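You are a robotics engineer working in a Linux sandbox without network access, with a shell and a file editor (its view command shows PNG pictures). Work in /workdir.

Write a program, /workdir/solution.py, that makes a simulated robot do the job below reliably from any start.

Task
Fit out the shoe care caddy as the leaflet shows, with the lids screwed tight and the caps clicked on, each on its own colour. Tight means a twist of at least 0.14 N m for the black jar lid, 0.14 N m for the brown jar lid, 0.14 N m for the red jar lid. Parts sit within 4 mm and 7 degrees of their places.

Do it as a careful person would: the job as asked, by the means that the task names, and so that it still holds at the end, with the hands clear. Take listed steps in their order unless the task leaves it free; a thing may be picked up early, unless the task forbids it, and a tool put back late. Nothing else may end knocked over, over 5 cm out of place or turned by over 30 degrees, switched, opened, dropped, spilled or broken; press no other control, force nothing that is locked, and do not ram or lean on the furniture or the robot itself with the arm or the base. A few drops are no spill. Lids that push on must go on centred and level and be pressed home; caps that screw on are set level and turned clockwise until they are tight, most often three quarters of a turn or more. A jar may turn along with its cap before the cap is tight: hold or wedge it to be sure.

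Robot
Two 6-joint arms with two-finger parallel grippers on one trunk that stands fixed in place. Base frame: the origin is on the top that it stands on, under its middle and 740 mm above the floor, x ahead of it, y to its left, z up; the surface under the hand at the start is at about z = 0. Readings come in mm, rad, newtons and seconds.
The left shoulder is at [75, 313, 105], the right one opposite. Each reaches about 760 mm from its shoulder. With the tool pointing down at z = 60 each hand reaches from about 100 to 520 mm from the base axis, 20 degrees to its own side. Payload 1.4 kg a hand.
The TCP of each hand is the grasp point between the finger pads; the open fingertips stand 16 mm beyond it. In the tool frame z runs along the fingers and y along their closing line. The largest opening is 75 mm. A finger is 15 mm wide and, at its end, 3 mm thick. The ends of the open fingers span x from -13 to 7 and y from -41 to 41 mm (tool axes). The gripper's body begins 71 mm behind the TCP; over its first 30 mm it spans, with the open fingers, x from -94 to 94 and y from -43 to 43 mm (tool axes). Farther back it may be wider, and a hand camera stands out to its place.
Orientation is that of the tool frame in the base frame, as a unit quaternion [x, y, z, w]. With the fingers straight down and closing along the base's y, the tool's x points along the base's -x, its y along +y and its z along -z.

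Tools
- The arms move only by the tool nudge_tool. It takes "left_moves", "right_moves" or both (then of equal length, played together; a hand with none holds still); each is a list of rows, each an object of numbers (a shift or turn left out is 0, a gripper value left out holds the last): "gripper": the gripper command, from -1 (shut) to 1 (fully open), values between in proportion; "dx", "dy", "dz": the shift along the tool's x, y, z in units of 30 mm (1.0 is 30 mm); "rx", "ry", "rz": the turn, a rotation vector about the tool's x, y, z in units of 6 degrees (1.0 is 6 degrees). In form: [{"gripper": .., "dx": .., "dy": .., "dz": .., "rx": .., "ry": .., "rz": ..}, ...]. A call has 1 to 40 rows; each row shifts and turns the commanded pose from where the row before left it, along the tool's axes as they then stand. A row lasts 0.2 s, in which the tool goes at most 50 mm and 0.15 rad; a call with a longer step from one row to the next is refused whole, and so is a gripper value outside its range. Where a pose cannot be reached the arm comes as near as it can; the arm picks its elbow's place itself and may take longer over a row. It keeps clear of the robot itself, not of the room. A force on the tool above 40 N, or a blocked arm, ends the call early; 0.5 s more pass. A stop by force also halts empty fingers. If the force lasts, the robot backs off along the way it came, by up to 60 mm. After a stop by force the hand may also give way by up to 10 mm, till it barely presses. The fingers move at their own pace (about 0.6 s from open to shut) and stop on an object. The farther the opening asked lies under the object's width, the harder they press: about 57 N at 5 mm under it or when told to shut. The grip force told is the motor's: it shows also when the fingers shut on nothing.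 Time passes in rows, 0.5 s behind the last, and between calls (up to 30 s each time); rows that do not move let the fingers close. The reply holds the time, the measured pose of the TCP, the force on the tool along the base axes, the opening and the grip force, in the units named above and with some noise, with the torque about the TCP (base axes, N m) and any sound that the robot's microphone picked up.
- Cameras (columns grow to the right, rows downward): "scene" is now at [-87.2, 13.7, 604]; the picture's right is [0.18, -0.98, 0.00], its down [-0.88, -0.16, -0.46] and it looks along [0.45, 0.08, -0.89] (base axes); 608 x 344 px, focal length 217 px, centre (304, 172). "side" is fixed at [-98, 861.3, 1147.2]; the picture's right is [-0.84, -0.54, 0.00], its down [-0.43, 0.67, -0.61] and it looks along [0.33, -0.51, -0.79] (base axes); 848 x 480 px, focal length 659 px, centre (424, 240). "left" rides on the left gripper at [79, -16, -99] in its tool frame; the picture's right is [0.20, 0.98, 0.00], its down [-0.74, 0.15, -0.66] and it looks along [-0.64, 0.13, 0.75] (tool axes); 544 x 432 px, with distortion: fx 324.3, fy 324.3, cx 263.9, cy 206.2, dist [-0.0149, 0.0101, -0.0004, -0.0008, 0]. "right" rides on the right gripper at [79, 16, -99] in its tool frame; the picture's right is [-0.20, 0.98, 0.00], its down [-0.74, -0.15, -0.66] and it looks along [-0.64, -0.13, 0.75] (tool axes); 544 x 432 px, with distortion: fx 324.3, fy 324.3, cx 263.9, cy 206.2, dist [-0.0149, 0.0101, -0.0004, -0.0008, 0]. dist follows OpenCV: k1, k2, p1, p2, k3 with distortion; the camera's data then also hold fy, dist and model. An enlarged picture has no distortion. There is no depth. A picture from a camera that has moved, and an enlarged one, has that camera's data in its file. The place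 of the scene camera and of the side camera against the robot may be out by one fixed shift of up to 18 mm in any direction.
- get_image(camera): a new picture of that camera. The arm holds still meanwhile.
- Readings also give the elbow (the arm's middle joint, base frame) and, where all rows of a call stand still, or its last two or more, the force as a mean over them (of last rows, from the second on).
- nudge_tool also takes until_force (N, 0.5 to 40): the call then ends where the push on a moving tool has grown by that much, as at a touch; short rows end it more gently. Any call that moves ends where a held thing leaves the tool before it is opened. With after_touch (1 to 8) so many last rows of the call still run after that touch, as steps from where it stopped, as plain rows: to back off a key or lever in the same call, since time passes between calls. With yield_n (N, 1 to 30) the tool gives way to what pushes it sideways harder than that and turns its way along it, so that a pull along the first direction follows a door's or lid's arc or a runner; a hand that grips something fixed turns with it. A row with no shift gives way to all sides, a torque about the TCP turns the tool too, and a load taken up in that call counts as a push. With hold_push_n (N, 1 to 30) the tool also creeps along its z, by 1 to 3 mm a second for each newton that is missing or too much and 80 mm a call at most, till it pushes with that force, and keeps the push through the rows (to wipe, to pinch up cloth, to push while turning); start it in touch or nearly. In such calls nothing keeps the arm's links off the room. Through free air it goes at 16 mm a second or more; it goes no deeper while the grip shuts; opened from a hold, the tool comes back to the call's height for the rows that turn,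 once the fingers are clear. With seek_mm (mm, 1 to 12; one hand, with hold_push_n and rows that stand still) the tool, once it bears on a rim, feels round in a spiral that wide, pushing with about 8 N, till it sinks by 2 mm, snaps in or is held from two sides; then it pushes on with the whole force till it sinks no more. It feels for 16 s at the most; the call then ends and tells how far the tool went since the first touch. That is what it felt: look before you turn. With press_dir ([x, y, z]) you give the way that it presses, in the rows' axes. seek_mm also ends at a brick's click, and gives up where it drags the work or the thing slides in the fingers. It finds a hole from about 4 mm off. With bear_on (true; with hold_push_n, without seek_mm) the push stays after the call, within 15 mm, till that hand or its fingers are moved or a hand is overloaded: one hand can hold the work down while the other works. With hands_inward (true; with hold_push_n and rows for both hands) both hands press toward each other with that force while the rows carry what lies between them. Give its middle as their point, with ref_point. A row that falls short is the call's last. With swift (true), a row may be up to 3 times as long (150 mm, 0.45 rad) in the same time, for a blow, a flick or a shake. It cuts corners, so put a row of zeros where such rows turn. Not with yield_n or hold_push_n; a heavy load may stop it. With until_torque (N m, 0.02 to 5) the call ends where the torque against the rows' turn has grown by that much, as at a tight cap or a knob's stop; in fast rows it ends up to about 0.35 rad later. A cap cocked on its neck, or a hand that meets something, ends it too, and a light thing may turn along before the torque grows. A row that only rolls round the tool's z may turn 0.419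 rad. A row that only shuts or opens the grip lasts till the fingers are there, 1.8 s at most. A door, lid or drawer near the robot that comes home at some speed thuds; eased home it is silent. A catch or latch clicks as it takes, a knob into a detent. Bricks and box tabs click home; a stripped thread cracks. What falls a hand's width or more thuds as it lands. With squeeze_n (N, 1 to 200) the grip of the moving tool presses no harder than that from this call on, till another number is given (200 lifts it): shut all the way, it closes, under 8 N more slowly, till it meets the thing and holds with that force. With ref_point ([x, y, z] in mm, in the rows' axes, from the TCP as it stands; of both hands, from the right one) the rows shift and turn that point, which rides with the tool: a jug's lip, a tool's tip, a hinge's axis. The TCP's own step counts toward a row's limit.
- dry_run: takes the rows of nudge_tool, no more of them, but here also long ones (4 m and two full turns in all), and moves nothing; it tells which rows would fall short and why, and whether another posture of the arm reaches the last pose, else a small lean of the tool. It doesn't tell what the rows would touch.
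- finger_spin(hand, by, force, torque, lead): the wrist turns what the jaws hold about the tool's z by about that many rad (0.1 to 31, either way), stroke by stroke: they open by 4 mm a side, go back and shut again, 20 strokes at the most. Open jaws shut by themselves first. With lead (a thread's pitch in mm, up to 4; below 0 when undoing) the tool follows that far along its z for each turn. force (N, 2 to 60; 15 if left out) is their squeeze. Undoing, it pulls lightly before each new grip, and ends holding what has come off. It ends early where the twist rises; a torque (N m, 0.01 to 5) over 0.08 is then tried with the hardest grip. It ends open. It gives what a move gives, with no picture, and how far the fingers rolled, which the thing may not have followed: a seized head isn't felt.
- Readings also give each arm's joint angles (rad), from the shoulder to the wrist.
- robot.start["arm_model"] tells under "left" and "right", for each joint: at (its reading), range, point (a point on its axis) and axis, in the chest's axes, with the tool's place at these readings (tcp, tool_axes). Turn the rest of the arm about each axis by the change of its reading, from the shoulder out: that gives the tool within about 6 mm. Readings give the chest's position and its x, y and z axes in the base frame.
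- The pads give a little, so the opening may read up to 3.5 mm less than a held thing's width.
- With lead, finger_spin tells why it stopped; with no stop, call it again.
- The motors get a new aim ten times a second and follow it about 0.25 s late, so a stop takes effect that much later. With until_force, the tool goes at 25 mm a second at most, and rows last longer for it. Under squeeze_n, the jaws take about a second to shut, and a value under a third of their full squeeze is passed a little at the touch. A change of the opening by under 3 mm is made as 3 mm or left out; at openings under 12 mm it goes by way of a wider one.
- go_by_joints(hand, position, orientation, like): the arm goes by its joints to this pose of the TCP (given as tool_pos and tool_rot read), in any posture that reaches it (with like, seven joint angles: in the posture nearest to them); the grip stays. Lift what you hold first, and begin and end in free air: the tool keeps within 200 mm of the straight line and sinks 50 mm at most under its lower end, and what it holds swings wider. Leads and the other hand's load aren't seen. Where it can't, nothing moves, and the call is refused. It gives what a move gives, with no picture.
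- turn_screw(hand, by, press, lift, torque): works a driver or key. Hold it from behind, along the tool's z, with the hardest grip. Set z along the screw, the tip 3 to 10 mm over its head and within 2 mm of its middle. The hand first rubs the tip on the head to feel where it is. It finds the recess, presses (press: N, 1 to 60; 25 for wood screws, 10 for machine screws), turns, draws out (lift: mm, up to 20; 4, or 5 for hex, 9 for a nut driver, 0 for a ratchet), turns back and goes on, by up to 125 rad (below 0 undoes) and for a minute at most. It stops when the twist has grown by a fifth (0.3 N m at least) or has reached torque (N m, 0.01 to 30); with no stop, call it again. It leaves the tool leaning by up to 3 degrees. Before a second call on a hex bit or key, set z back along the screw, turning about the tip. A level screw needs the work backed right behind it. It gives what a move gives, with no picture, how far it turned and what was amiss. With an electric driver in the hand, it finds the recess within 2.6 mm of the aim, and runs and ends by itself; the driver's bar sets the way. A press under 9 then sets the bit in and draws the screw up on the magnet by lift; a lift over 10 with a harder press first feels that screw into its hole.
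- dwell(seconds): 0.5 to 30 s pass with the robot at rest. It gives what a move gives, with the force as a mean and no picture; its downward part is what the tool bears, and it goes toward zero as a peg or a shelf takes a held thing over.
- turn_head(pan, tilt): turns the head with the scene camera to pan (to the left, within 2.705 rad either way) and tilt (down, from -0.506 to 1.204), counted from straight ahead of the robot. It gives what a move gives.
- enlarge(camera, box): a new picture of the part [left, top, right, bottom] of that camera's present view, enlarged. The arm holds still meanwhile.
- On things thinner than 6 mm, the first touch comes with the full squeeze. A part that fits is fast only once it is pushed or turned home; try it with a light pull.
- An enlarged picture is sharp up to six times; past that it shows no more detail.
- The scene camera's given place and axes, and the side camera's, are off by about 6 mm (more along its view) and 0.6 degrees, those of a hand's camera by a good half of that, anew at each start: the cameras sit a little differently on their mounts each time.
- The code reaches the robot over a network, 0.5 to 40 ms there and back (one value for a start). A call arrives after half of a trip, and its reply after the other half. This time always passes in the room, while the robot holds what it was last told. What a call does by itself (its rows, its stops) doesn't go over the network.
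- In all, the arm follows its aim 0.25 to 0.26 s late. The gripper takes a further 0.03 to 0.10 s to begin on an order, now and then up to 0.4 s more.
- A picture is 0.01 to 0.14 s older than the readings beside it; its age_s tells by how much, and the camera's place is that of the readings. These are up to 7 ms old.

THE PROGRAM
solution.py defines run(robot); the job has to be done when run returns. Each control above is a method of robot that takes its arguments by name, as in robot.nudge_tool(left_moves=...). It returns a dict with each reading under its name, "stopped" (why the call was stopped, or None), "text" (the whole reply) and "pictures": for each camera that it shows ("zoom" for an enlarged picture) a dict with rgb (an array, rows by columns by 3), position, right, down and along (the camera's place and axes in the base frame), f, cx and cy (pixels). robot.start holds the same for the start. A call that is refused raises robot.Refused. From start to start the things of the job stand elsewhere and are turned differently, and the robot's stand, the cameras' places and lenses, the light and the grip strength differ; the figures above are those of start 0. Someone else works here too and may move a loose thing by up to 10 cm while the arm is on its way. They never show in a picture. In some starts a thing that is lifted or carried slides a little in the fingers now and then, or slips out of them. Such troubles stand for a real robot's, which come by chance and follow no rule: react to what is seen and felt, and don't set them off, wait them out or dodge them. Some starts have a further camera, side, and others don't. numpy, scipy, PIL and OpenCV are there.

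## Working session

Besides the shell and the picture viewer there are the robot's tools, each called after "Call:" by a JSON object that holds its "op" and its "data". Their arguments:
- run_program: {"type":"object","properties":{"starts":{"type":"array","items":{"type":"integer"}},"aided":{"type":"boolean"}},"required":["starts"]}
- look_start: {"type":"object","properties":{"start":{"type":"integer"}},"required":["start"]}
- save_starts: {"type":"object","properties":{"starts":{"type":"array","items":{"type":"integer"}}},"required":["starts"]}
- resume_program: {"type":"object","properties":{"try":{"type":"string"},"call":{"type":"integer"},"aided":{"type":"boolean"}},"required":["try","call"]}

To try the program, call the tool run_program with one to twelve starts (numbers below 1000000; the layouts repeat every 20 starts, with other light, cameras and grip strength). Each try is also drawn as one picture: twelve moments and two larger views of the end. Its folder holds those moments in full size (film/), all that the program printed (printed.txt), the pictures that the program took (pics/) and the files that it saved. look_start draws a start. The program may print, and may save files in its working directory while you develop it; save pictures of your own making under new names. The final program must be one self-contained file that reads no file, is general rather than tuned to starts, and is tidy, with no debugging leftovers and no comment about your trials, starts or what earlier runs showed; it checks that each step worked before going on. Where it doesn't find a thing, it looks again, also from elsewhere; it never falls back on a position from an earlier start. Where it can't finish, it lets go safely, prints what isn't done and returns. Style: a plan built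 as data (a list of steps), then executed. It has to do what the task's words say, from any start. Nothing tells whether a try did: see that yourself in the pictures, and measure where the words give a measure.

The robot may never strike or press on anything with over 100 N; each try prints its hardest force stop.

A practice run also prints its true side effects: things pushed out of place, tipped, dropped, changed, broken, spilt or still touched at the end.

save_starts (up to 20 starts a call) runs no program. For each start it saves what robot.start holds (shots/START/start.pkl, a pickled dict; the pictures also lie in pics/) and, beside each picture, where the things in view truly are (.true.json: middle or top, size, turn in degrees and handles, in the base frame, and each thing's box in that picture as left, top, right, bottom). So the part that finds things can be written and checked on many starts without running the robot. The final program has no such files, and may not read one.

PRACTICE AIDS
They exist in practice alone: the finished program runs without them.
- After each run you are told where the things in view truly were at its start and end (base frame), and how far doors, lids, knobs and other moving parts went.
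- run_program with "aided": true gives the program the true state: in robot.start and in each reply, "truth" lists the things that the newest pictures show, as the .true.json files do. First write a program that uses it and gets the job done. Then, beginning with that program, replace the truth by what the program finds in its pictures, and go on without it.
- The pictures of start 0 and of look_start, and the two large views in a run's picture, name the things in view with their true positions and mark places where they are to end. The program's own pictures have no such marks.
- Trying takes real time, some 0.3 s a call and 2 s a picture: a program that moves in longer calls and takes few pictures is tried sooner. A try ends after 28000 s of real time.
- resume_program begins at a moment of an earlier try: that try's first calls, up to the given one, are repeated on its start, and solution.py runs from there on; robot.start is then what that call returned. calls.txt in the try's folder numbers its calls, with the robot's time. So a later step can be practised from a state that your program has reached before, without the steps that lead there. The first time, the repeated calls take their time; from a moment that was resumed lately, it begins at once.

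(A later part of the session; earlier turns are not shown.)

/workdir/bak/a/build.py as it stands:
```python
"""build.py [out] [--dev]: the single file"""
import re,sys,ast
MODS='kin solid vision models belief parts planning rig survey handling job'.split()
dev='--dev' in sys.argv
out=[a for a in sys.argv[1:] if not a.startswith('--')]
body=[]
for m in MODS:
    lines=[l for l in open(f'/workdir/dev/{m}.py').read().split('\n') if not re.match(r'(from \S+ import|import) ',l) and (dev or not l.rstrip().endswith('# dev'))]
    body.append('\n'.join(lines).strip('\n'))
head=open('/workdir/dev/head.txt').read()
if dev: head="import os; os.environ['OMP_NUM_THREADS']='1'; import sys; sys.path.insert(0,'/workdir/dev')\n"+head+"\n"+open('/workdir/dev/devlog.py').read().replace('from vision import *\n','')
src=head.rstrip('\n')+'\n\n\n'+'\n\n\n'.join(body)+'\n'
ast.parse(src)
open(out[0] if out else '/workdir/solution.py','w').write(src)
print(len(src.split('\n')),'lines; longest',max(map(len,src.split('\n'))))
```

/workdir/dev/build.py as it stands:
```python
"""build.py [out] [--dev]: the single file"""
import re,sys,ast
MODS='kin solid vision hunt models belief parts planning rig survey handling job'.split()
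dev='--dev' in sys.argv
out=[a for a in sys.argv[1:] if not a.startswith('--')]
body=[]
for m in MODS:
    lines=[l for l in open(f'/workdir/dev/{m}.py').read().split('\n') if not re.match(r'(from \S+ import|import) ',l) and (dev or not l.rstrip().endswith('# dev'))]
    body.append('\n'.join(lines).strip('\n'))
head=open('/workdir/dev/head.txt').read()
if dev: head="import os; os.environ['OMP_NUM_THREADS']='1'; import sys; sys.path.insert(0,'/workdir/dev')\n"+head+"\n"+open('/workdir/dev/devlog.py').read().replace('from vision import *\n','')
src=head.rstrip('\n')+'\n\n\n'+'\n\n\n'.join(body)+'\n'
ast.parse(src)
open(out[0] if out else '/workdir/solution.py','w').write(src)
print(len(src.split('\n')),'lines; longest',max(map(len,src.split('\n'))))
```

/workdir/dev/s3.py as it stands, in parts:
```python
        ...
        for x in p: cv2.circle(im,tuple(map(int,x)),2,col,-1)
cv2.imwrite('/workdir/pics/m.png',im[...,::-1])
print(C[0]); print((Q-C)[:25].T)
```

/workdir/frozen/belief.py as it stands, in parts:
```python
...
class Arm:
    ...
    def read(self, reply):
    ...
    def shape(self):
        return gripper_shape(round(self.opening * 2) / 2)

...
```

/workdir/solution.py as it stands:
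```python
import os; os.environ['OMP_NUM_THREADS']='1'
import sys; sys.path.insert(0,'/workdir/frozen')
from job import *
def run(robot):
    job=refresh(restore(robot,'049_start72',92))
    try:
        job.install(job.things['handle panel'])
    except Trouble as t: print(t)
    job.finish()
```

```bash
cd /workdir/dev; python build.py; cp /workdir/solution.py /workdir/dev/clean_v1.txt; cd /tmp && python -c "
import importlib.util as u; s=u.spec_from_file_location('s','/workdir/solution.py'); m=u.module_from_spec(s); import sys; sys.modules['s']=m; s.loader.exec_module(m); print(len(m.PLAN))"; python - <<'EOF'
# also works when exec'd without a module entry
g={'__name__':'solution_x'}
exec(compile(open('/workdir/solution.py').read(),'solution.py','exec'),g); print('ok',g['run'])
EOF
```

```text
2836 lines; longest 128
17
ok <function run at 0x7f59dd2ed580>
```

Call:
{"op": "run_program", "data": {"starts": [100,101,102,103,104,105]}}

```text
start 100: the program ran to its end; ended at 1416 s after 780 calls; force stops 0; side effects: none; picture: runs/051_start100/film.png
truly, at the start (base frame, mm): shoe care caddy middle [399.0, 109.0, 25.0], turned 93.0 degrees; slotted divider middle [387.0, 433.0, 29.0], turned -90.0 degrees; slotted divider middle [332.0, 433.0, 29.0], turned -90.0 degrees; handle panel middle [442.0, 433.0, 66.0], turned -90.0 degrees; black dauber middle [265.0, 468.0, 64.0], turned -90.0 degrees; brown dauber middle [265.0, 398.0, 64.0], turned -90.0 degrees; red dauber middle [265.0, 538.0, 64.0], turned -90.0 degrees; shoe horn middle [265.0, 333.0, 64.0], turned -90.0 degrees; black polish jar middle [362.0, -98.0, 31.0], turned -90.0 degrees; brown polish jar middle [363.0, -181.0, 31.0], turned -90.0 degrees; red polish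 jar middle [381.0, -285.0, 31.0], turned -166.0 degrees; white cleaner bottle middle [464.0, -206.0, 55.0], turned 8.0 degrees; blue gloss bottle middle [448.0, -271.0, 55.0], turned -90.0 degrees; black jar lid middle [264.0, -188.0, 16.0], turned -77.0 degrees; brown jar lid middle [245.0, -287.0, 13.0], turned -87.0 degrees; red jar lid middle [279.0, -99.0, 16.0], turned -90.0 degrees
truly, at the end (base frame, mm): shoe care caddy middle [401.0, 106.0, 25.0], turned 92.0 degrees; slotted divider middle [403.0, 59.0, 29.0], turned -178.0 degrees; slotted divider middle [399.0, 153.0, 29.0], turned -178.0 degrees; handle panel middle [401.0, 105.0, 66.0], turned 92.0 degrees; black dauber middle [357.0, -12.0, 64.0], turned 160.0 degrees; brown dauber middle [353.0, 82.0, 64.0], turned -150.0 degrees; red dauber middle [349.0, 178.0, 64.0], turned 150.0 degrees; shoe horn middle [352.0, 125.0, 64.0], turned 93.0 degrees; black polish jar middle [450.0, 12.0, 31.0], turned -137.0 degrees; brown polish jar middle [446.0, 107.0, 31.0], turned -63.0 degrees; red polish jar middle [444.0, 202.0, 31.0], turned -177.0 degrees; white cleaner bottle middle [354.0, 28.0, 55.0], turned -12.0 degrees; blue gloss bottle middle [349.0, 219.0, 55.0], turned -30.0 degrees; black jar lid middle [450.0, 12.0, 50.0], turned 146.0 degrees; brown jar lid middle [446.0, 107.0, 50.0], turned -174.0 degrees; red jar lid middle [444.0, 202.0, 50.0], turned 118.0 degrees
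The caddy is fitted out.

start 101: the program ran to its end; ended at 1363 s after 619 calls; force stops 0; side effects: none; picture: runs/051_start101/film.png
truly, at the start (base frame, mm): shoe care caddy middle [251.0, 55.0, 25.0], turned 170.0 degrees; slotted divider middle [387.0, 333.0, 29.0], turned -90.0 degrees; slotted divider middle [332.0, 333.0, 29.0], turned -90.0 degrees; handle panel middle [442.0, 333.0, 66.0], turned -90.0 degrees; black dauber middle [265.0, 368.0, 64.0], turned -90.0 degrees; brown dauber middle [265.0, 298.0, 64.0], turned -90.0 degrees; red dauber middle [265.0, 438.0, 64.0], turned -90.0 degrees; shoe horn middle [265.0, 233.0, 64.0], turned -90.0 degrees; black polish jar middle [342.0, -215.0, 31.0], turned -93.0 degrees; brown polish jar middle [338.0, -298.0, 31.0], turned -93.0 degrees; red polish jar middle [333.0, -381.0, 31.0], turned -93.0 degrees; white cleaner bottle middle [397.0, -324.0, 55.0], turned -115.0 degrees; blue gloss bottle middle [430.0, -414.0, 55.0], turned 160.0 degrees; black jar lid middle [230.0, -298.0, 16.0], turned -135.0 degrees; brown jar lid middle [250.0, -376.0, 16.0], turned -93.0 degrees; red jar lid middle [259.0, -211.0, 16.0], turned -93.0 degrees
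truly, at the end (base frame, mm): shoe care caddy middle [252.0, 56.0, 25.0], turned 171.0 degrees; slotted divider middle [298.0, 48.0, 29.0], turned 81.0 degrees; slotted divider middle [205.0, 63.0, 29.0], turned 80.0 degrees; handle panel middle [251.0, 56.0, 66.0], turned 170.0 degrees; black dauber middle [265.0, 368.0, 64.0], turned -90.0 degrees; brown dauber middle [265.0, 298.0, 64.0], turned -90.0 degrees; red dauber middle [265.0, 438.0, 64.0], turned -90.0 degrees; shoe horn middle [265.0, 233.0, 64.0], turned -90.0 degrees; black polish jar middle [353.0, 85.0, 31.0], turned 164.0 degrees; brown polish jar middle [260.0, 101.0, 31.0], turned 8.0 degrees; red polish jar middle [166.0, 116.0, 31.0], turned -53.0 degrees; white cleaner bottle middle [397.0, -324.0, 55.0], turned -115.0 degrees; blue gloss bottle middle [430.0, -414.0, 55.0], turned 160.0 degrees; black jar lid middle [353.0, 85.0, 50.0], turned 91.0 degrees; brown jar lid middle [191.0, -97.0, 8.0], turned -102.0 degrees; red jar lid middle [259.0, -211.0, 16.0], turned -93.0 degrees
brown lid: the brown lid slipped out of the fingers
brown lid: the brown lid has swung in the fingers
brown lid: the brown lid has swung in the fingers
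brown lid: the brown lid doesn't go in
brown lid: the brown lid is not where it was
brown lid: the brown lid has swung in the fingers
brown lid: the brown lid doesn't go in
the brown lid could not be fitted
Not done: brown lid, red lid, white bottle, blue bottle, white cap, blue cap, black dauber, brown dauber, red dauber, shoe horn

start 102: the program ran to its end; ended at 1308 s after 749 calls; force stops 0; side effects: none; picture: runs/051_start102/film.png
truly, at the start (base frame, mm): shoe care caddy middle [279.0, 7.0, 25.0], turned 29.0 degrees; slotted divider middle [376.0, 336.0, 29.0], turned -92.0 degrees; slotted divider middle [321.0, 338.0, 29.0], turned -92.0 degrees; handle panel middle [431.0, 334.0, 66.0], turned -92.0 degrees; black dauber middle [255.0, 375.0, 64.0], turned -92.0 degrees; brown dauber middle [253.0, 305.0, 64.0], turned -92.0 degrees; red dauber middle [257.0, 445.0, 64.0], turned -92.0 degrees; shoe horn middle [251.0, 240.0, 64.0], turned -92.0 degrees; black polish jar middle [362.0, -198.0, 31.0], turned -136.0 degrees; brown polish jar middle [371.0, -291.0, 31.0], turned 150.0 degrees; red polish jar middle [349.0, -396.0, 31.0], turned 122.0 degrees; white cleaner bottle middle [432.0, -325.0, 55.0], turned -90.0 degrees; blue gloss bottle middle [455.0, -373.0, 55.0], turned 114.0 degrees; black jar lid middle [289.0, -309.0, 16.0], turned -23.0 degrees; brown jar lid middle [243.0, -410.0, 14.0], turned -89.0 degrees; red jar lid middle [264.0, -212.0, 16.0], turned -90.0 degrees
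truly, at the end (base frame, mm): shoe care caddy middle [279.0, 8.0, 25.0], turned 29.0 degrees; slotted divider middle [237.0, -15.0, 29.0], turned 119.0 degrees; slotted divider middle [320.0, 31.0, 29.0], turned 119.0 degrees; handle panel middle [279.0, 7.0, 66.0], turned -151.0 degrees; black dauber middle [153.0, -6.0, 64.0], turned 98.0 degrees; brown dauber middle [235.0, 40.0, 64.0], turned 178.0 degrees; red dauber middle [318.0, 86.0, 64.0], turned -131.0 degrees; shoe horn middle [272.0, 60.0, 64.0], turned 29.0 degrees; black polish jar middle [219.0, -78.0, 31.0], turned 0.0 degrees; brown polish jar middle [301.0, -32.0, 31.0], turned 39.0 degrees; red polish jar middle [383.0, 15.0, 31.0], turned -36.0 degrees; white cleaner bottle middle [188.0, 14.0, 55.0], turned 80.0 degrees; blue gloss bottle middle [354.0, 106.0, 55.0], turned 153.0 degrees; black jar lid middle [219.0, -78.0, 50.0], turned -128.0 degrees; brown jar lid middle [301.0, -32.0, 50.0], turned -41.0 degrees; red jar lid middle [383.0, 15.0, 50.0], turned -79.0 degrees
The caddy is fitted out.

start 103: the program ran to its end; ended at 1691 s after 740 calls; force stops 0; side effects: none; picture: runs/051_start103/film.png
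truly, at the start (base frame, mm): shoe care caddy middle [259.0, 124.0, 25.0], turned 173.0 degrees; slotted divider middle [379.0, 438.0, 29.0], turned -91.0 degrees; slotted divider middle [324.0, 439.0, 29.0], turned -91.0 degrees; handle panel middle [434.0, 438.0, 66.0], turned -91.0 degrees; black dauber middle [257.0, 474.0, 64.0], turned -91.0 degrees; brown dauber middle [256.0, 404.0, 64.0], turned -91.0 degrees; red dauber middle [258.0, 544.0, 64.0], turned -91.0 degrees; shoe horn middle [256.0, 339.0, 64.0], turned -91.0 degrees; black polish jar middle [346.0, -96.0, 31.0], turned -66.0 degrees; brown polish jar middle [337.0, -195.0, 31.0], turned -93.0 degrees; red polish jar middle [333.0, -277.0, 31.0], turned -93.0 degrees; white cleaner bottle middle [421.0, -229.0, 55.0], turned -93.0 degrees; blue gloss bottle middle [417.0, -289.0, 55.0], turned -93.0 degrees; black jar lid middle [255.0, -190.0, 16.0], turned -93.0 degrees; brown jar lid middle [250.0, -273.0, 16.0], turned -93.0 degrees; red jar lid middle [225.0, -103.0, 16.0], turned -74.0 degrees
truly, at the end (base frame, mm): shoe care caddy middle [259.0, 123.0, 25.0], turned 172.0 degrees; slotted divider middle [307.0, 117.0, 29.0], turned 82.0 degrees; slotted divider middle [213.0, 130.0, 29.0], turned 82.0 degrees; handle panel middle [260.0, 123.0, 66.0], turned 172.0 degrees; black dauber middle [257.0, 474.0, 64.0], turned -91.0 degrees; brown dauber middle [256.0, 404.0, 64.0], turned -91.0 degrees; red dauber middle [258.0, 544.0, 64.0], turned -91.0 degrees; shoe horn middle [256.0, 339.0, 64.0], turned -91.0 degrees; black polish jar middle [360.0, 154.0, 31.0], turned 126.0 degrees; brown polish jar middle [266.0, 168.0, 31.0], turned 90.0 degrees; red polish jar middle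 [172.0, 181.0, 31.0], turned 17.0 degrees; white cleaner bottle middle [421.0, -229.0, 55.0], turned -93.0 degrees; blue gloss bottle middle [417.0, -289.0, 55.0], turned -93.0 degrees; black jar lid middle [360.0, 154.0, 50.0], turned 58.0 degrees; brown jar lid middle [267.0, 166.0, 62.0], turned 72.0 degrees; red jar lid middle [225.0, -103.0, 16.0], turned -74.0 degrees
black lid: the black lid is not where it was
brown lid: the brown lid slipped out of the fingers
brown lid: the brown lid has swung in the fingers
brown lid: the brown lid doesn't go in
brown lid: the brown lid doesn't go in
brown lid: the brown lid doesn't go in
brown lid: the brown lid doesn't go in
brown lid: the brown lid is not as it was put
the brown lid could not be fitted
Not done: brown lid, red lid, white bottle, blue bottle, white cap, blue cap, black dauber, brown dauber, red dauber, shoe horn

start 104: the program ran to its end; ended at 1436 s after 814 calls; force stops 0; side effects: none; picture: runs/051_start104/film.png
truly, at the start (base frame, mm): shoe care caddy middle [281.0, 137.0, 25.0], turned 176.0 degrees; slotted divider middle [387.0, 433.0, 29.0], turned -90.0 degrees; slotted divider middle [332.0, 433.0, 29.0], turned -90.0 degrees; handle panel middle [442.0, 433.0, 66.0], turned -90.0 degrees; black dauber middle [265.0, 468.0, 64.0], turned -90.0 degrees; brown dauber middle [265.0, 398.0, 64.0], turned -90.0 degrees; red dauber middle [265.0, 538.0, 64.0], turned -90.0 degrees; shoe horn middle [265.0, 333.0, 64.0], turned -90.0 degrees; black polish jar middle [358.0, -122.0, 31.0], turned -123.0 degrees; brown polish jar middle [347.0, -195.0, 31.0], turned -90.0 degrees; red polish jar middle [347.0, -278.0, 31.0], turned -90.0 degrees; white cleaner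 bottle middle [432.0, -225.0, 55.0], turned -90.0 degrees; blue gloss bottle middle [521.0, -307.0, 15.0], turned 89.0 degrees; black jar lid middle [264.0, -195.0, 16.0], turned -90.0 degrees; brown jar lid middle [244.0, -273.0, 16.0], turned 11.0 degrees; red jar lid middle [229.0, -114.0, 16.0], turned 71.0 degrees
truly, at the end (base frame, mm): shoe care caddy middle [280.0, 136.0, 25.0], turned 176.0 degrees; slotted divider middle [327.0, 133.0, 29.0], turned -94.0 degrees; slotted divider middle [233.0, 140.0, 29.0], turned 86.0 degrees; handle panel middle [281.0, 136.0, 66.0], turned 176.0 degrees; black dauber middle [393.0, 79.0, 64.0], turned -119.0 degrees; brown dauber middle [298.0, 86.0, 64.0], turned -139.0 degrees; red dauber middle [203.0, 93.0, 64.0], turned -140.0 degrees; shoe horn middle [256.0, 90.0, 64.0], turned 176.0 degrees; black polish jar middle [377.0, 174.0, 31.0], turned 83.0 degrees; brown polish jar middle [283.0, 181.0, 31.0], turned 126.0 degrees; red polish jar middle [188.0, 188.0, 31.0], turned -101.0 degrees; white cleaner bottle middle [352.0, 82.0, 55.0], turned -10.0 degrees; blue gloss bottle middle [163.0, 97.0, 55.0], turned 94.0 degrees; black jar lid middle [377.0, 174.0, 50.0], turned -165.0 degrees; brown jar lid middle [283.0, 181.0, 50.0], turned 137.0 degrees; red jar lid middle [188.0, 188.0, 50.0], turned -114.0 degrees
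red jar: the red jar is not where it was
The caddy is fitted out.

start 105: the program ran to its end; ended at 1436 s after 793 calls; force stops 0; side effects: none; picture: runs/051_start105/film.png
truly, at the start (base frame, mm): shoe care caddy middle [225.0, 103.0, 25.0], turned -82.0 degrees; slotted divider middle [337.0, 433.0, 29.0], turned -90.0 degrees; slotted divider middle [282.0, 433.0, 29.0], turned -90.0 degrees; handle panel middle [392.0, 433.0, 66.0], turned -90.0 degrees; black dauber middle [215.0, 468.0, 64.0], turned -90.0 degrees; brown dauber middle [215.0, 398.0, 64.0], turned -90.0 degrees; red dauber middle [215.0, 538.0, 64.0], turned -90.0 degrees; shoe horn middle [215.0, 333.0, 64.0], turned -90.0 degrees; black polish jar middle [297.0, -112.0, 31.0], turned -90.0 degrees; brown polish jar middle [339.0, -227.0, 31.0], turned 176.0 degrees; red polish jar middle [292.0, -308.0, 31.0], turned -177.0 degrees; white cleaner bottle middle [400.0, -216.0, 55.0], turned -128.0 degrees; blue gloss bottle middle [381.0, -313.0, 55.0], turned 130.0 degrees; black jar lid middle [175.0, -184.0, 15.0], turned -83.0 degrees; brown jar lid middle [214.0, -278.0, 16.0], turned -90.0 degrees; red jar lid middle [214.0, -112.0, 16.0], turned -90.0 degrees
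truly, at the end (base frame, mm): shoe care caddy middle [228.0, 103.0, 25.0], turned -82.0 degrees; slotted divider middle [222.0, 150.0, 29.0], turned -172.0 degrees; slotted divider middle [235.0, 56.0, 29.0], turned -172.0 degrees; handle panel middle [228.0, 103.0, 66.0], turned 98.0 degrees; black dauber middle [261.0, 225.0, 64.0], turned 140.0 degrees; brown dauber middle [274.0, 131.0, 64.0], turned 140.0 degrees; red dauber middle [287.0, 38.0, 64.0], turned 119.0 degrees; shoe horn middle [279.0, 91.0, 64.0], turned 99.0 degrees; black polish jar middle [171.0, 190.0, 31.0], turned -141.0 degrees; brown polish jar middle [184.0, 98.0, 31.0], turned 151.0 degrees; red polish jar middle [197.0, 2.0, 31.0], turned -143.0 degrees; white cleaner bottle middle [267.0, 185.0, 55.0], turned -18.0 degrees; blue gloss bottle middle [293.0, -2.0, 55.0], turned -99.0 degrees; black jar lid middle [171.0, 190.0, 50.0], turned -54.0 degrees; brown jar lid middle [184.0, 98.0, 50.0], turned 94.0 degrees; red jar lid middle [197.0, 2.0, 50.0], turned 45.0 degrees
The caddy is fitted out.
```

```bash
cd /workdir/runs; for r in 051_start10* 049_start{69,70,76,77}; do echo $r $(stat -c %y $r/film.png | cut -c12-19) $(ls -tr $r/pics | head -1 | xargs -I{} stat -c %y $r/pics/{} | cut -c12-19) $(ls $r/pics/*.png | wc -l); done; ls 051_start101; sed -n 1,3p 051_start101/calls.txt | cut -c1-300; grep -n "" 051_start101/calls.txt | sed -n 395,470p | cut -c1-150
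```

```text
051_start100 00:00:00 00:00:00 226
051_start101 00:00:00 00:00:00 255
051_start102 00:00:00 00:00:00 212
051_start103 00:00:00 00:00:00 317
051_start104 00:00:00 00:00:00 242
051_start105 00:00:00 00:00:00 217
049_start69 00:00:00 00:00:00 264
049_start70 00:00:00 00:00:00 237
049_start76 00:00:00 00:00:00 246
049_start77 00:00:00 00:00:00 232
calls.txt
film
film.png
pics
printed.txt
solution.py
1 7.2 s nudge_tool
2 13.8 s nudge_tool
3 14.8 s turn_head
395:395 771.7 s nudge_tool
396:396 771.7 s get_image
397:397 771.8 s enlarge
398:398 775.6 s nudge_tool
399:399 777.4 s nudge_tool
400:400 794.1 s nudge_tool
401:401 795.4 s nudge_tool
402:402 795.5 s get_image
403:403 795.5 s enlarge
404:404 801.1 s nudge_tool
405:405 802.8 s nudge_tool
406:406 804.1 s nudge_tool
407:407 820.9 s nudge_tool
408:408 822.4 s nudge_tool
409:409 822.5 s get_image
410:410 822.5 s enlarge
411:411 826.5 s nudge_tool
412:412 826.5 s get_image
413:413 826.6 s enlarge
414:414 832.8 s nudge_tool
415:415 832.8 s get_image
416:416 832.9 s enlarge
417:417 837.0 s nudge_tool
418:418 838.6 s nudge_tool
419:419 839.7 s nudge_tool
420:420 856.5 s nudge_tool
421:421 858.0 s nudge_tool
422:422 858.0 s get_image
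423:423 858.1 s enlarge
424:424 863.0 s nudge_tool
425:425 863.0 s get_image
426:426 863.1 s enlarge
427:427 867.4 s nudge_tool
428:428 869.1 s nudge_tool
429:429 870.4 s nudge_tool
430:430 887.2 s nudge_tool
431:431 888.8 s nudge_tool
432:432 888.9 s get_image
433:433 888.9 s enlarge
434:434 893.8 s nudge_tool
435:435 893.9 s get_image
436:436 893.9 s enlarge
437:437 896.4 s nudge_tool
438:438 898.1 s nudge_tool
439:439 914.8 s nudge_tool
440:440 916.4 s nudge_tool
441:441 917.1 s nudge_tool
442:442 925.1 s nudge_tool
443:443 926.7 s nudge_tool
444:444 926.7 s get_image
445:445 926.8 s enlarge
446:446 927.5 s enlarge
447:447 927.6 s enlarge
448:448 927.7 s enlarge
449:449 927.7 s enlarge
450:450 927.8 s enlarge
451:451 927.9 s enlarge
452:452 927.9 s enlarge
453:453 934.8 s nudge_tool
454:454 934.8 s get_image
455:455 937.8 s nudge_tool
456:456 939.1 s nudge_tool
457:457 940.3 s nudge_tool
458:458 941.2 s nudge_tool
459:459 942.1 s nudge_tool
460:460 944.3 s nudge_tool
461:461 944.3 s get_image
462:462 944.4 s enlarge
463:463 957.7 s nudge_tool
464:464 966.0 s nudge_tool
465:465 968.3 s nudge_tool
466:466 968.3 s get_image
467:467 969.7 s nudge_tool
468:468 977.8 s nudge_tool
469:469 980.2 s nudge_tool
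470:470 980.2 s get_image
```

View /workdir/runs/051_start101/film.png

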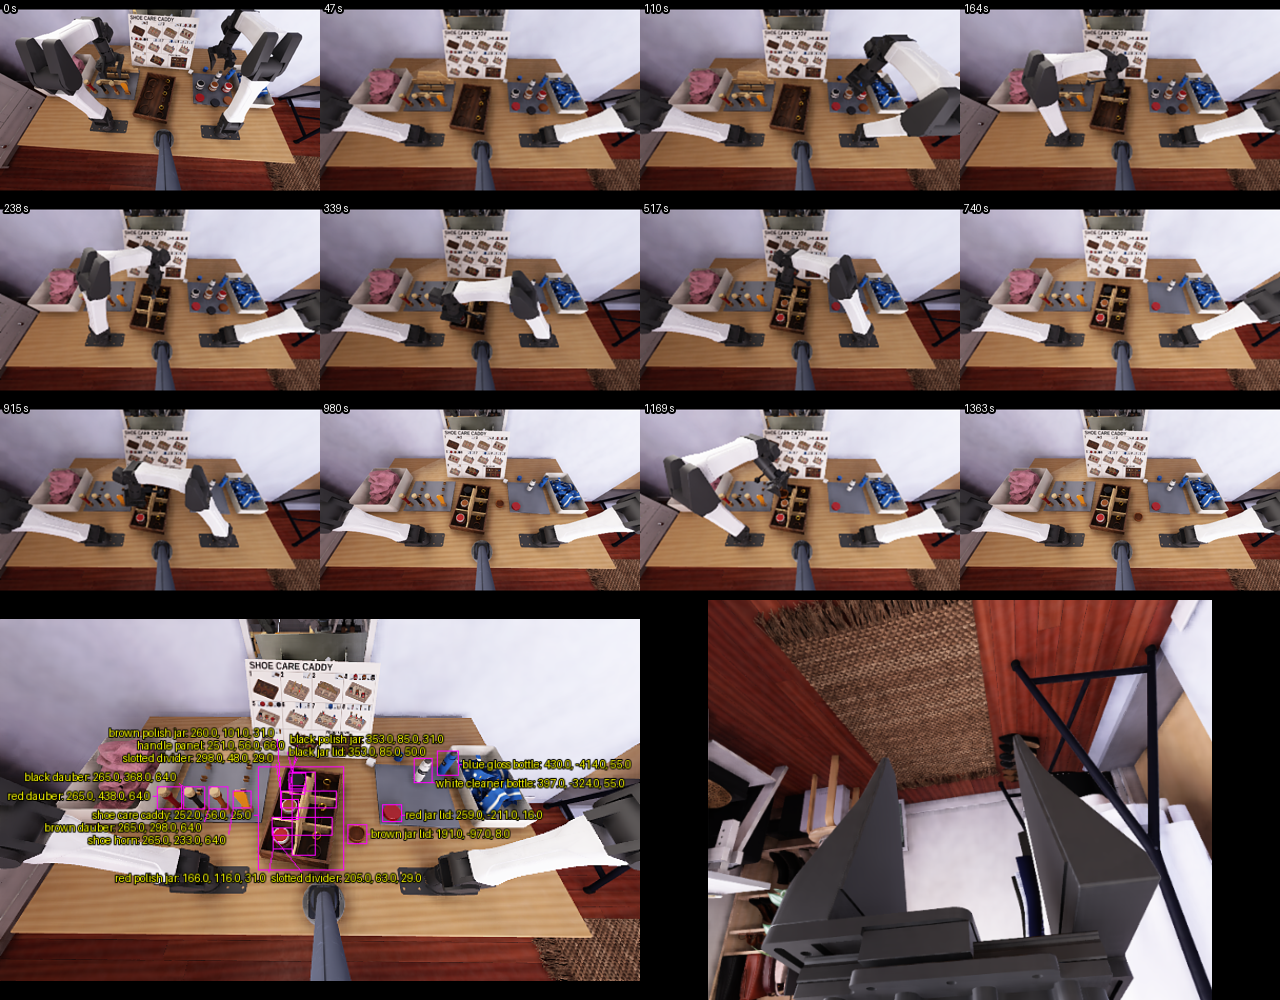

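```bash
cd /workdir/runs; ls 051_start101/pics | grep png | tr '\n' ' ' | cut -c2200-5200; echo; cat 051_start101/pics/$(ls 051_start101/pics | grep json | sed -n 150p) | head -c 600; echo; grep -n "def lid_shape" -A10 ../dev/models.py; grep -n "def jar_shape" -A10 ../dev/models.py; grep -n "def twins" -A22 ../dev/planning.py; grep -n "def holds" -A25 ../dev/planning.py
```

```text
.png 466_right.png 467_zoom.png 469_right.png 470_zoom.png 476_right.png 477_zoom.png 479_right.png 480_zoom.png 489_scene.png 490_zoom.png 491_zoom.png 492_zoom.png 493_zoom.png 494_zoom.png 495_zoom.png 496_zoom.png 497_zoom.png 499_right.png 506_right.png 507_zoom.png 511_left.png 516_scene.png 517_zoom.png 518_zoom.png 519_zoom.png 520_zoom.png 521_zoom.png 522_zoom.png 523_zoom.png 524_zoom.png 526_right.png 528_right.png 529_zoom.png 530_zoom.png 532_zoom.png 533_zoom.png 535_right.png 537_right.png 538_zoom.png 543_left.png 546_left.png 550_left.png 553_left.png 555_left.png 556_zoom.png 559_scene.png 560_zoom.png 561_zoom.png 562_zoom.png 563_zoom.png 564_zoom.png 565_zoom.png 566_zoom.png 567_zoom.png 570_left.png 577_left.png 578_zoom.png 582_left.png 584_left.png 587_left.png 591_left.png 592_zoom.png 594_left.png 595_zoom.png 600_left.png 601_zoom.png 603_left.png 604_zoom.png 606_left.png 607_zoom.png 614_left.png 615_zoom.png 617_left.png 618_zoom.png 620_left.png 621_zoom.png 627_left.png 628_zoom.png 630_left.png 631_zoom.png 633_left.png 634_zoom.png 641_left.png 642_zoom.png 644_left.png 645_zoom.png 647_left.png 648_zoom.png 656_left.png 665_left.png 666_zoom.png 

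{"position": [-77.5, 0.2, 611.6], "right": [0.002, -1.0, 0.0], "down": [-0.8419, -0.0017, -0.5397], "along": [0.5397, 0.0011, -0.8419], "f": 800.0, "cx": -128.8, "cy": 276.7, "age_s": 0.041}
108:def lid_shape(paint):
109-    side = (paint[1], paint[1])
110-    return turned((22.8, 26, 0, 13, side), (0, 26, 13, 14.3, side), (0, 25.05, 14.3, 15, paint), glossy=True)
111-
112-
113-def bottle_shape(paint):
114-    paint = (paint[1], paint[1])
115-    return turned((0, 13.8, 0, 1.2, paint), (0, 15.1, 1.2, 37, paint), (0, 15.1, 37, 56, ANY), (0, 15.1, 56, 73.4, paint),
116-                  (0, 14, 73.4, 74.4, paint), (0, 11.7, 74.4, 85.5, paint), (0, 10.1, 85.5, 90.8, SPONGE),
117-                  (0, 7.3, 90.8, 94, SPONGE), glossy=True)
118-
103:def jar_shape(paint):
104-    return turned((0, 22, 0, 0.8, ANY), (0, 25, 0.8, 8, paint), (0, 25, 8, 28, ANY), (0, 25, 28, 33.2, (paint[1], paint[1])),
105-                  (19.3, 22.2, 33.2, 46, PAINT["white"]), (0, 19.3, 33.2, 46, paint))
106-
107-
108-def lid_shape(paint):
109-    side = (paint[1], paint[1])
110-    return turned((22.8, 26, 0, 13, side), (0, 26, 13, 14.3, side), (0, 25.05, 14.3, 15, paint), glossy=True)
111-
112-
113-def bottle_shape(paint):
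153:def twins(part, rest, fallen=False):
154-    """The poses in which a part looks the same and, unless it has fallen, can be taken with a level grip."""
155-    if not part.kind.round:
156-        return [rest, rest @ pose(rotation=rot("z", np.pi))]
157-    if abs(rest[2, 2]) > 0.7:
158-        level, turns = -np.arctan2(rest[1, 0], rest[0, 0]) * np.sign(rest[2, 2]), range(0, 360, 10)
159-    else:
160-        level, turns = np.arctan2(rest[2, 1], rest[2, 0]), range(0, 360, 15) if fallen else (0, 180, 12, -12, 168, 192)
161-    return [rest @ pose(rotation=rot("z", level + deg(turn))) for turn in turns]
162-
163-
164-def tipped(tool, pivot, swing, angle):
165-    """The tool turned about a point so that it points farther away from the shoulder."""
166-    turn = expm(-angle * rot("z", swing)[:, 1])
167-    return pose(pivot + turn @ (tool[:3, 3] - pivot), turn @ tool[:3, :3])
168-
169-
170-def stand_off(part, hold):
171-    """The step back by which the fingertips clear the part."""
172-    points = apply(hold, part.skin)
173-    return pose([0, 0, -np.clip(32 - points[np.abs(points[:, 0]) < 30, 2].min(), 40, 75)])
174-
175-
141:def holds(part, lying, fallen=False):
142-    """The poses that a part may have in the hand, with their costs, the best first."""
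143-    found = []
144-    for rank, pinch in enumerate(pinch for pinch in part.pinches if pinch.usual or fallen):
145-        tilts = [*range(-170, 181, 10), *range(-135, 136, 90)] if lying else range(-20, 51, 10)
146-        for tilt in range(-30, 31, 10) if pinch.shallow else tilts:
147-            hold = inv(pinch.frame @ pose(rotation=tool_axes(0, deg(tilt))) @ pose(-PAD))
148-            if not fallen or overlap(part.shape, inv(hold), gripper_skin(round(pinch.width))) < 1.5:
149-                found.append((0.3 * rank + (abs(tilt) / 7 if pinch.shallow else min(((tilt - 15) / 35) ** 2, 1.5)), hold))
150-    return sorted(found, key=lambda entry: entry[0])
151-
152-
153-def twins(part, rest, fallen=False):
154-    """The poses in which a part looks the same and, unless it has fallen, can be taken with a level grip."""
155-    if not part.kind.round:
156-        return [rest, rest @ pose(rotation=rot("z", np.pi))]
157-    if abs(rest[2, 2]) > 0.7:
158-        level, turns = -np.arctan2(rest[1, 0], rest[0, 0]) * np.sign(rest[2, 2]), range(0, 360, 10)
159-    else:
160-        level, turns = np.arctan2(rest[2, 1], rest[2, 0]), range(0, 360, 15) if fallen else (0, 180, 12, -12, 168, 192)
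161-    return [rest @ pose(rotation=rot("z", level + deg(turn))) for turn in turns]
162-
163-
164-def tipped(tool, pivot, swing, angle):
165-    """The tool turned about a point so that it points farther away from the shoulder."""
166-    turn = expm(-angle * rot("z", swing)[:, 1])
```

```bash
cd /workdir/runs; ls 051_start101/pics | grep png | tr '\n' ' ' | sed 's/.png//g; s/_zoom/z/g; s/_right/r/g; s/_left/l/g; s/_scene/S/g' | cut -c520-1000; echo; ls 051_start103/pics | grep png | tr '\n' ' ' | sed 's/.png//g; s/_zoom/z/g; s/_right/r/g; s/_left/l/g; s/_scene/S/g' | cut -c560-1700
cat > /workdir/dev/mont.py <<'EOF'
import sys,glob,cv2,numpy as np
r=sys.argv[1]; ns=eval(sys.argv[2]); cols=int(sys.argv[3]); w=int(sys.argv[4]) if len(sys.argv)>4 else 400
ims=[]
for n in ns:
    f=glob.glob(f'/workdir/runs/{r}/pics/{n:03d}_*.png')[0]; im=cv2.imread(f); h=int(w*0.78)
    s=min(w/im.shape[1],h/im.shape[0]); im=cv2.resize(im,None,fx=s,fy=s,interpolation=cv2.INTER_AREA)
    im=(255*(im/255.)**0.7).astype(np.uint8)
    c=np.zeros((h,w,3),np.uint8); c[:im.shape[0],:im.shape[1]]=im[:h,:w]; cv2.putText(c,f.split('/')[-1][:-4],(4,16),0,0.55,(0,255,255),2); ims.append(c)
while len(ims)%cols: ims.append(ims[0]*0)
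cv2.imwrite('/workdir/pics/m.png',np.vstack([np.hstack(ims[i:i+cols]) for i in range(0,len(ims),cols)]))
EOF
```

```text
353z 354z 355z 356z 357z 358z 359z 360z 361z 363r 365r 367z 368z 369z 371z 372z 373z 374z 376r 378r 381r 384r 388r 390r 392r 393z 399r 400z 405r 406z 412S 413z 414z 415z 416z 417z 418z 419z 420z 422r 423z 426S 427z 428z 429z 430z 431z 432z 433z 434z 436r 438r 439z 444r 445z 452r 453z 455r 456z 458r 459z 466r 467z 469r 470z 476r 477z 479r 480z 489S 490z 491z 492z 493z 494z 495z 496z 497z 499r 506r 507z 511l 516S 517z 518z 519z 520z 521z 522z 523z 524z 526r 528r 529z 530z 532z 5

280z 281z 282z 283z 284z 285z 287r 290r 292r 293z 298l 300l 304l 306l 308l 309z 316l 317z 320l 322l 330l 337l 345l 352l 359l 367l 376l 385l 395l 397l 398z 401r 404r 407r 412S 413z 414z 415z 416z 417z 418z 419z 420z 421z 422z 424r 426r 431l 434l 438l 441l 442z 445S 446z 447z 448z 449z 450z 451z 452z 453z 456l 463l 464z 466l 469l 473l 477l 479l 480z 486l 487z 489l 490z 492l 493z 499l 500z 502l 503z 508l 509z 516l 517z 519l 520z 522l 523z 532S 533z 534z 535z 536z 537z 538z 539z 540z 542l 543z 545l 546z 551l 552z 559l 560z 562l 563z 565l 566z 572l 573z 575l 576z 578l 579z 586l 587z 589l 590z 592l 593z 602S 603z 604z 605z 606z 607z 608z 609z 610z 613l 614z 623l 624z 626l 628l 632l 634l 636l 637z 643l 644z 646l 647z 653l 654z 656l 657z 662l 663z 665l 666z 673l 674z 676l 677z 685S 686z 687z 688z 689z 690z 691z 692z 693z 695l 697l 698z 703l 704z 706l 707z 713l 714z 716l 717z 724l 725z 730l 731z 733l 734z 742S 743z 744z 745z 746z 747z 748z 749z 750z 753l 760l 761z 763l 765l 769l 771l 773l 774z 780l 781z 783l 784z 792l 793z 
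```

```bash
cd /workdir/dev; python mont.py 051_start101 "[363,365,376,378,381,384,388,390,392,399,400,405,406,422,436,438]" 4 400; cp ../pics/m.png ../pics/m1.png;  python mont.py 051_start103 "[404,407,420,421,422,424,426,431,434,438,441,442,456,463,477,479]" 4 400
```

```text
(no output)
```

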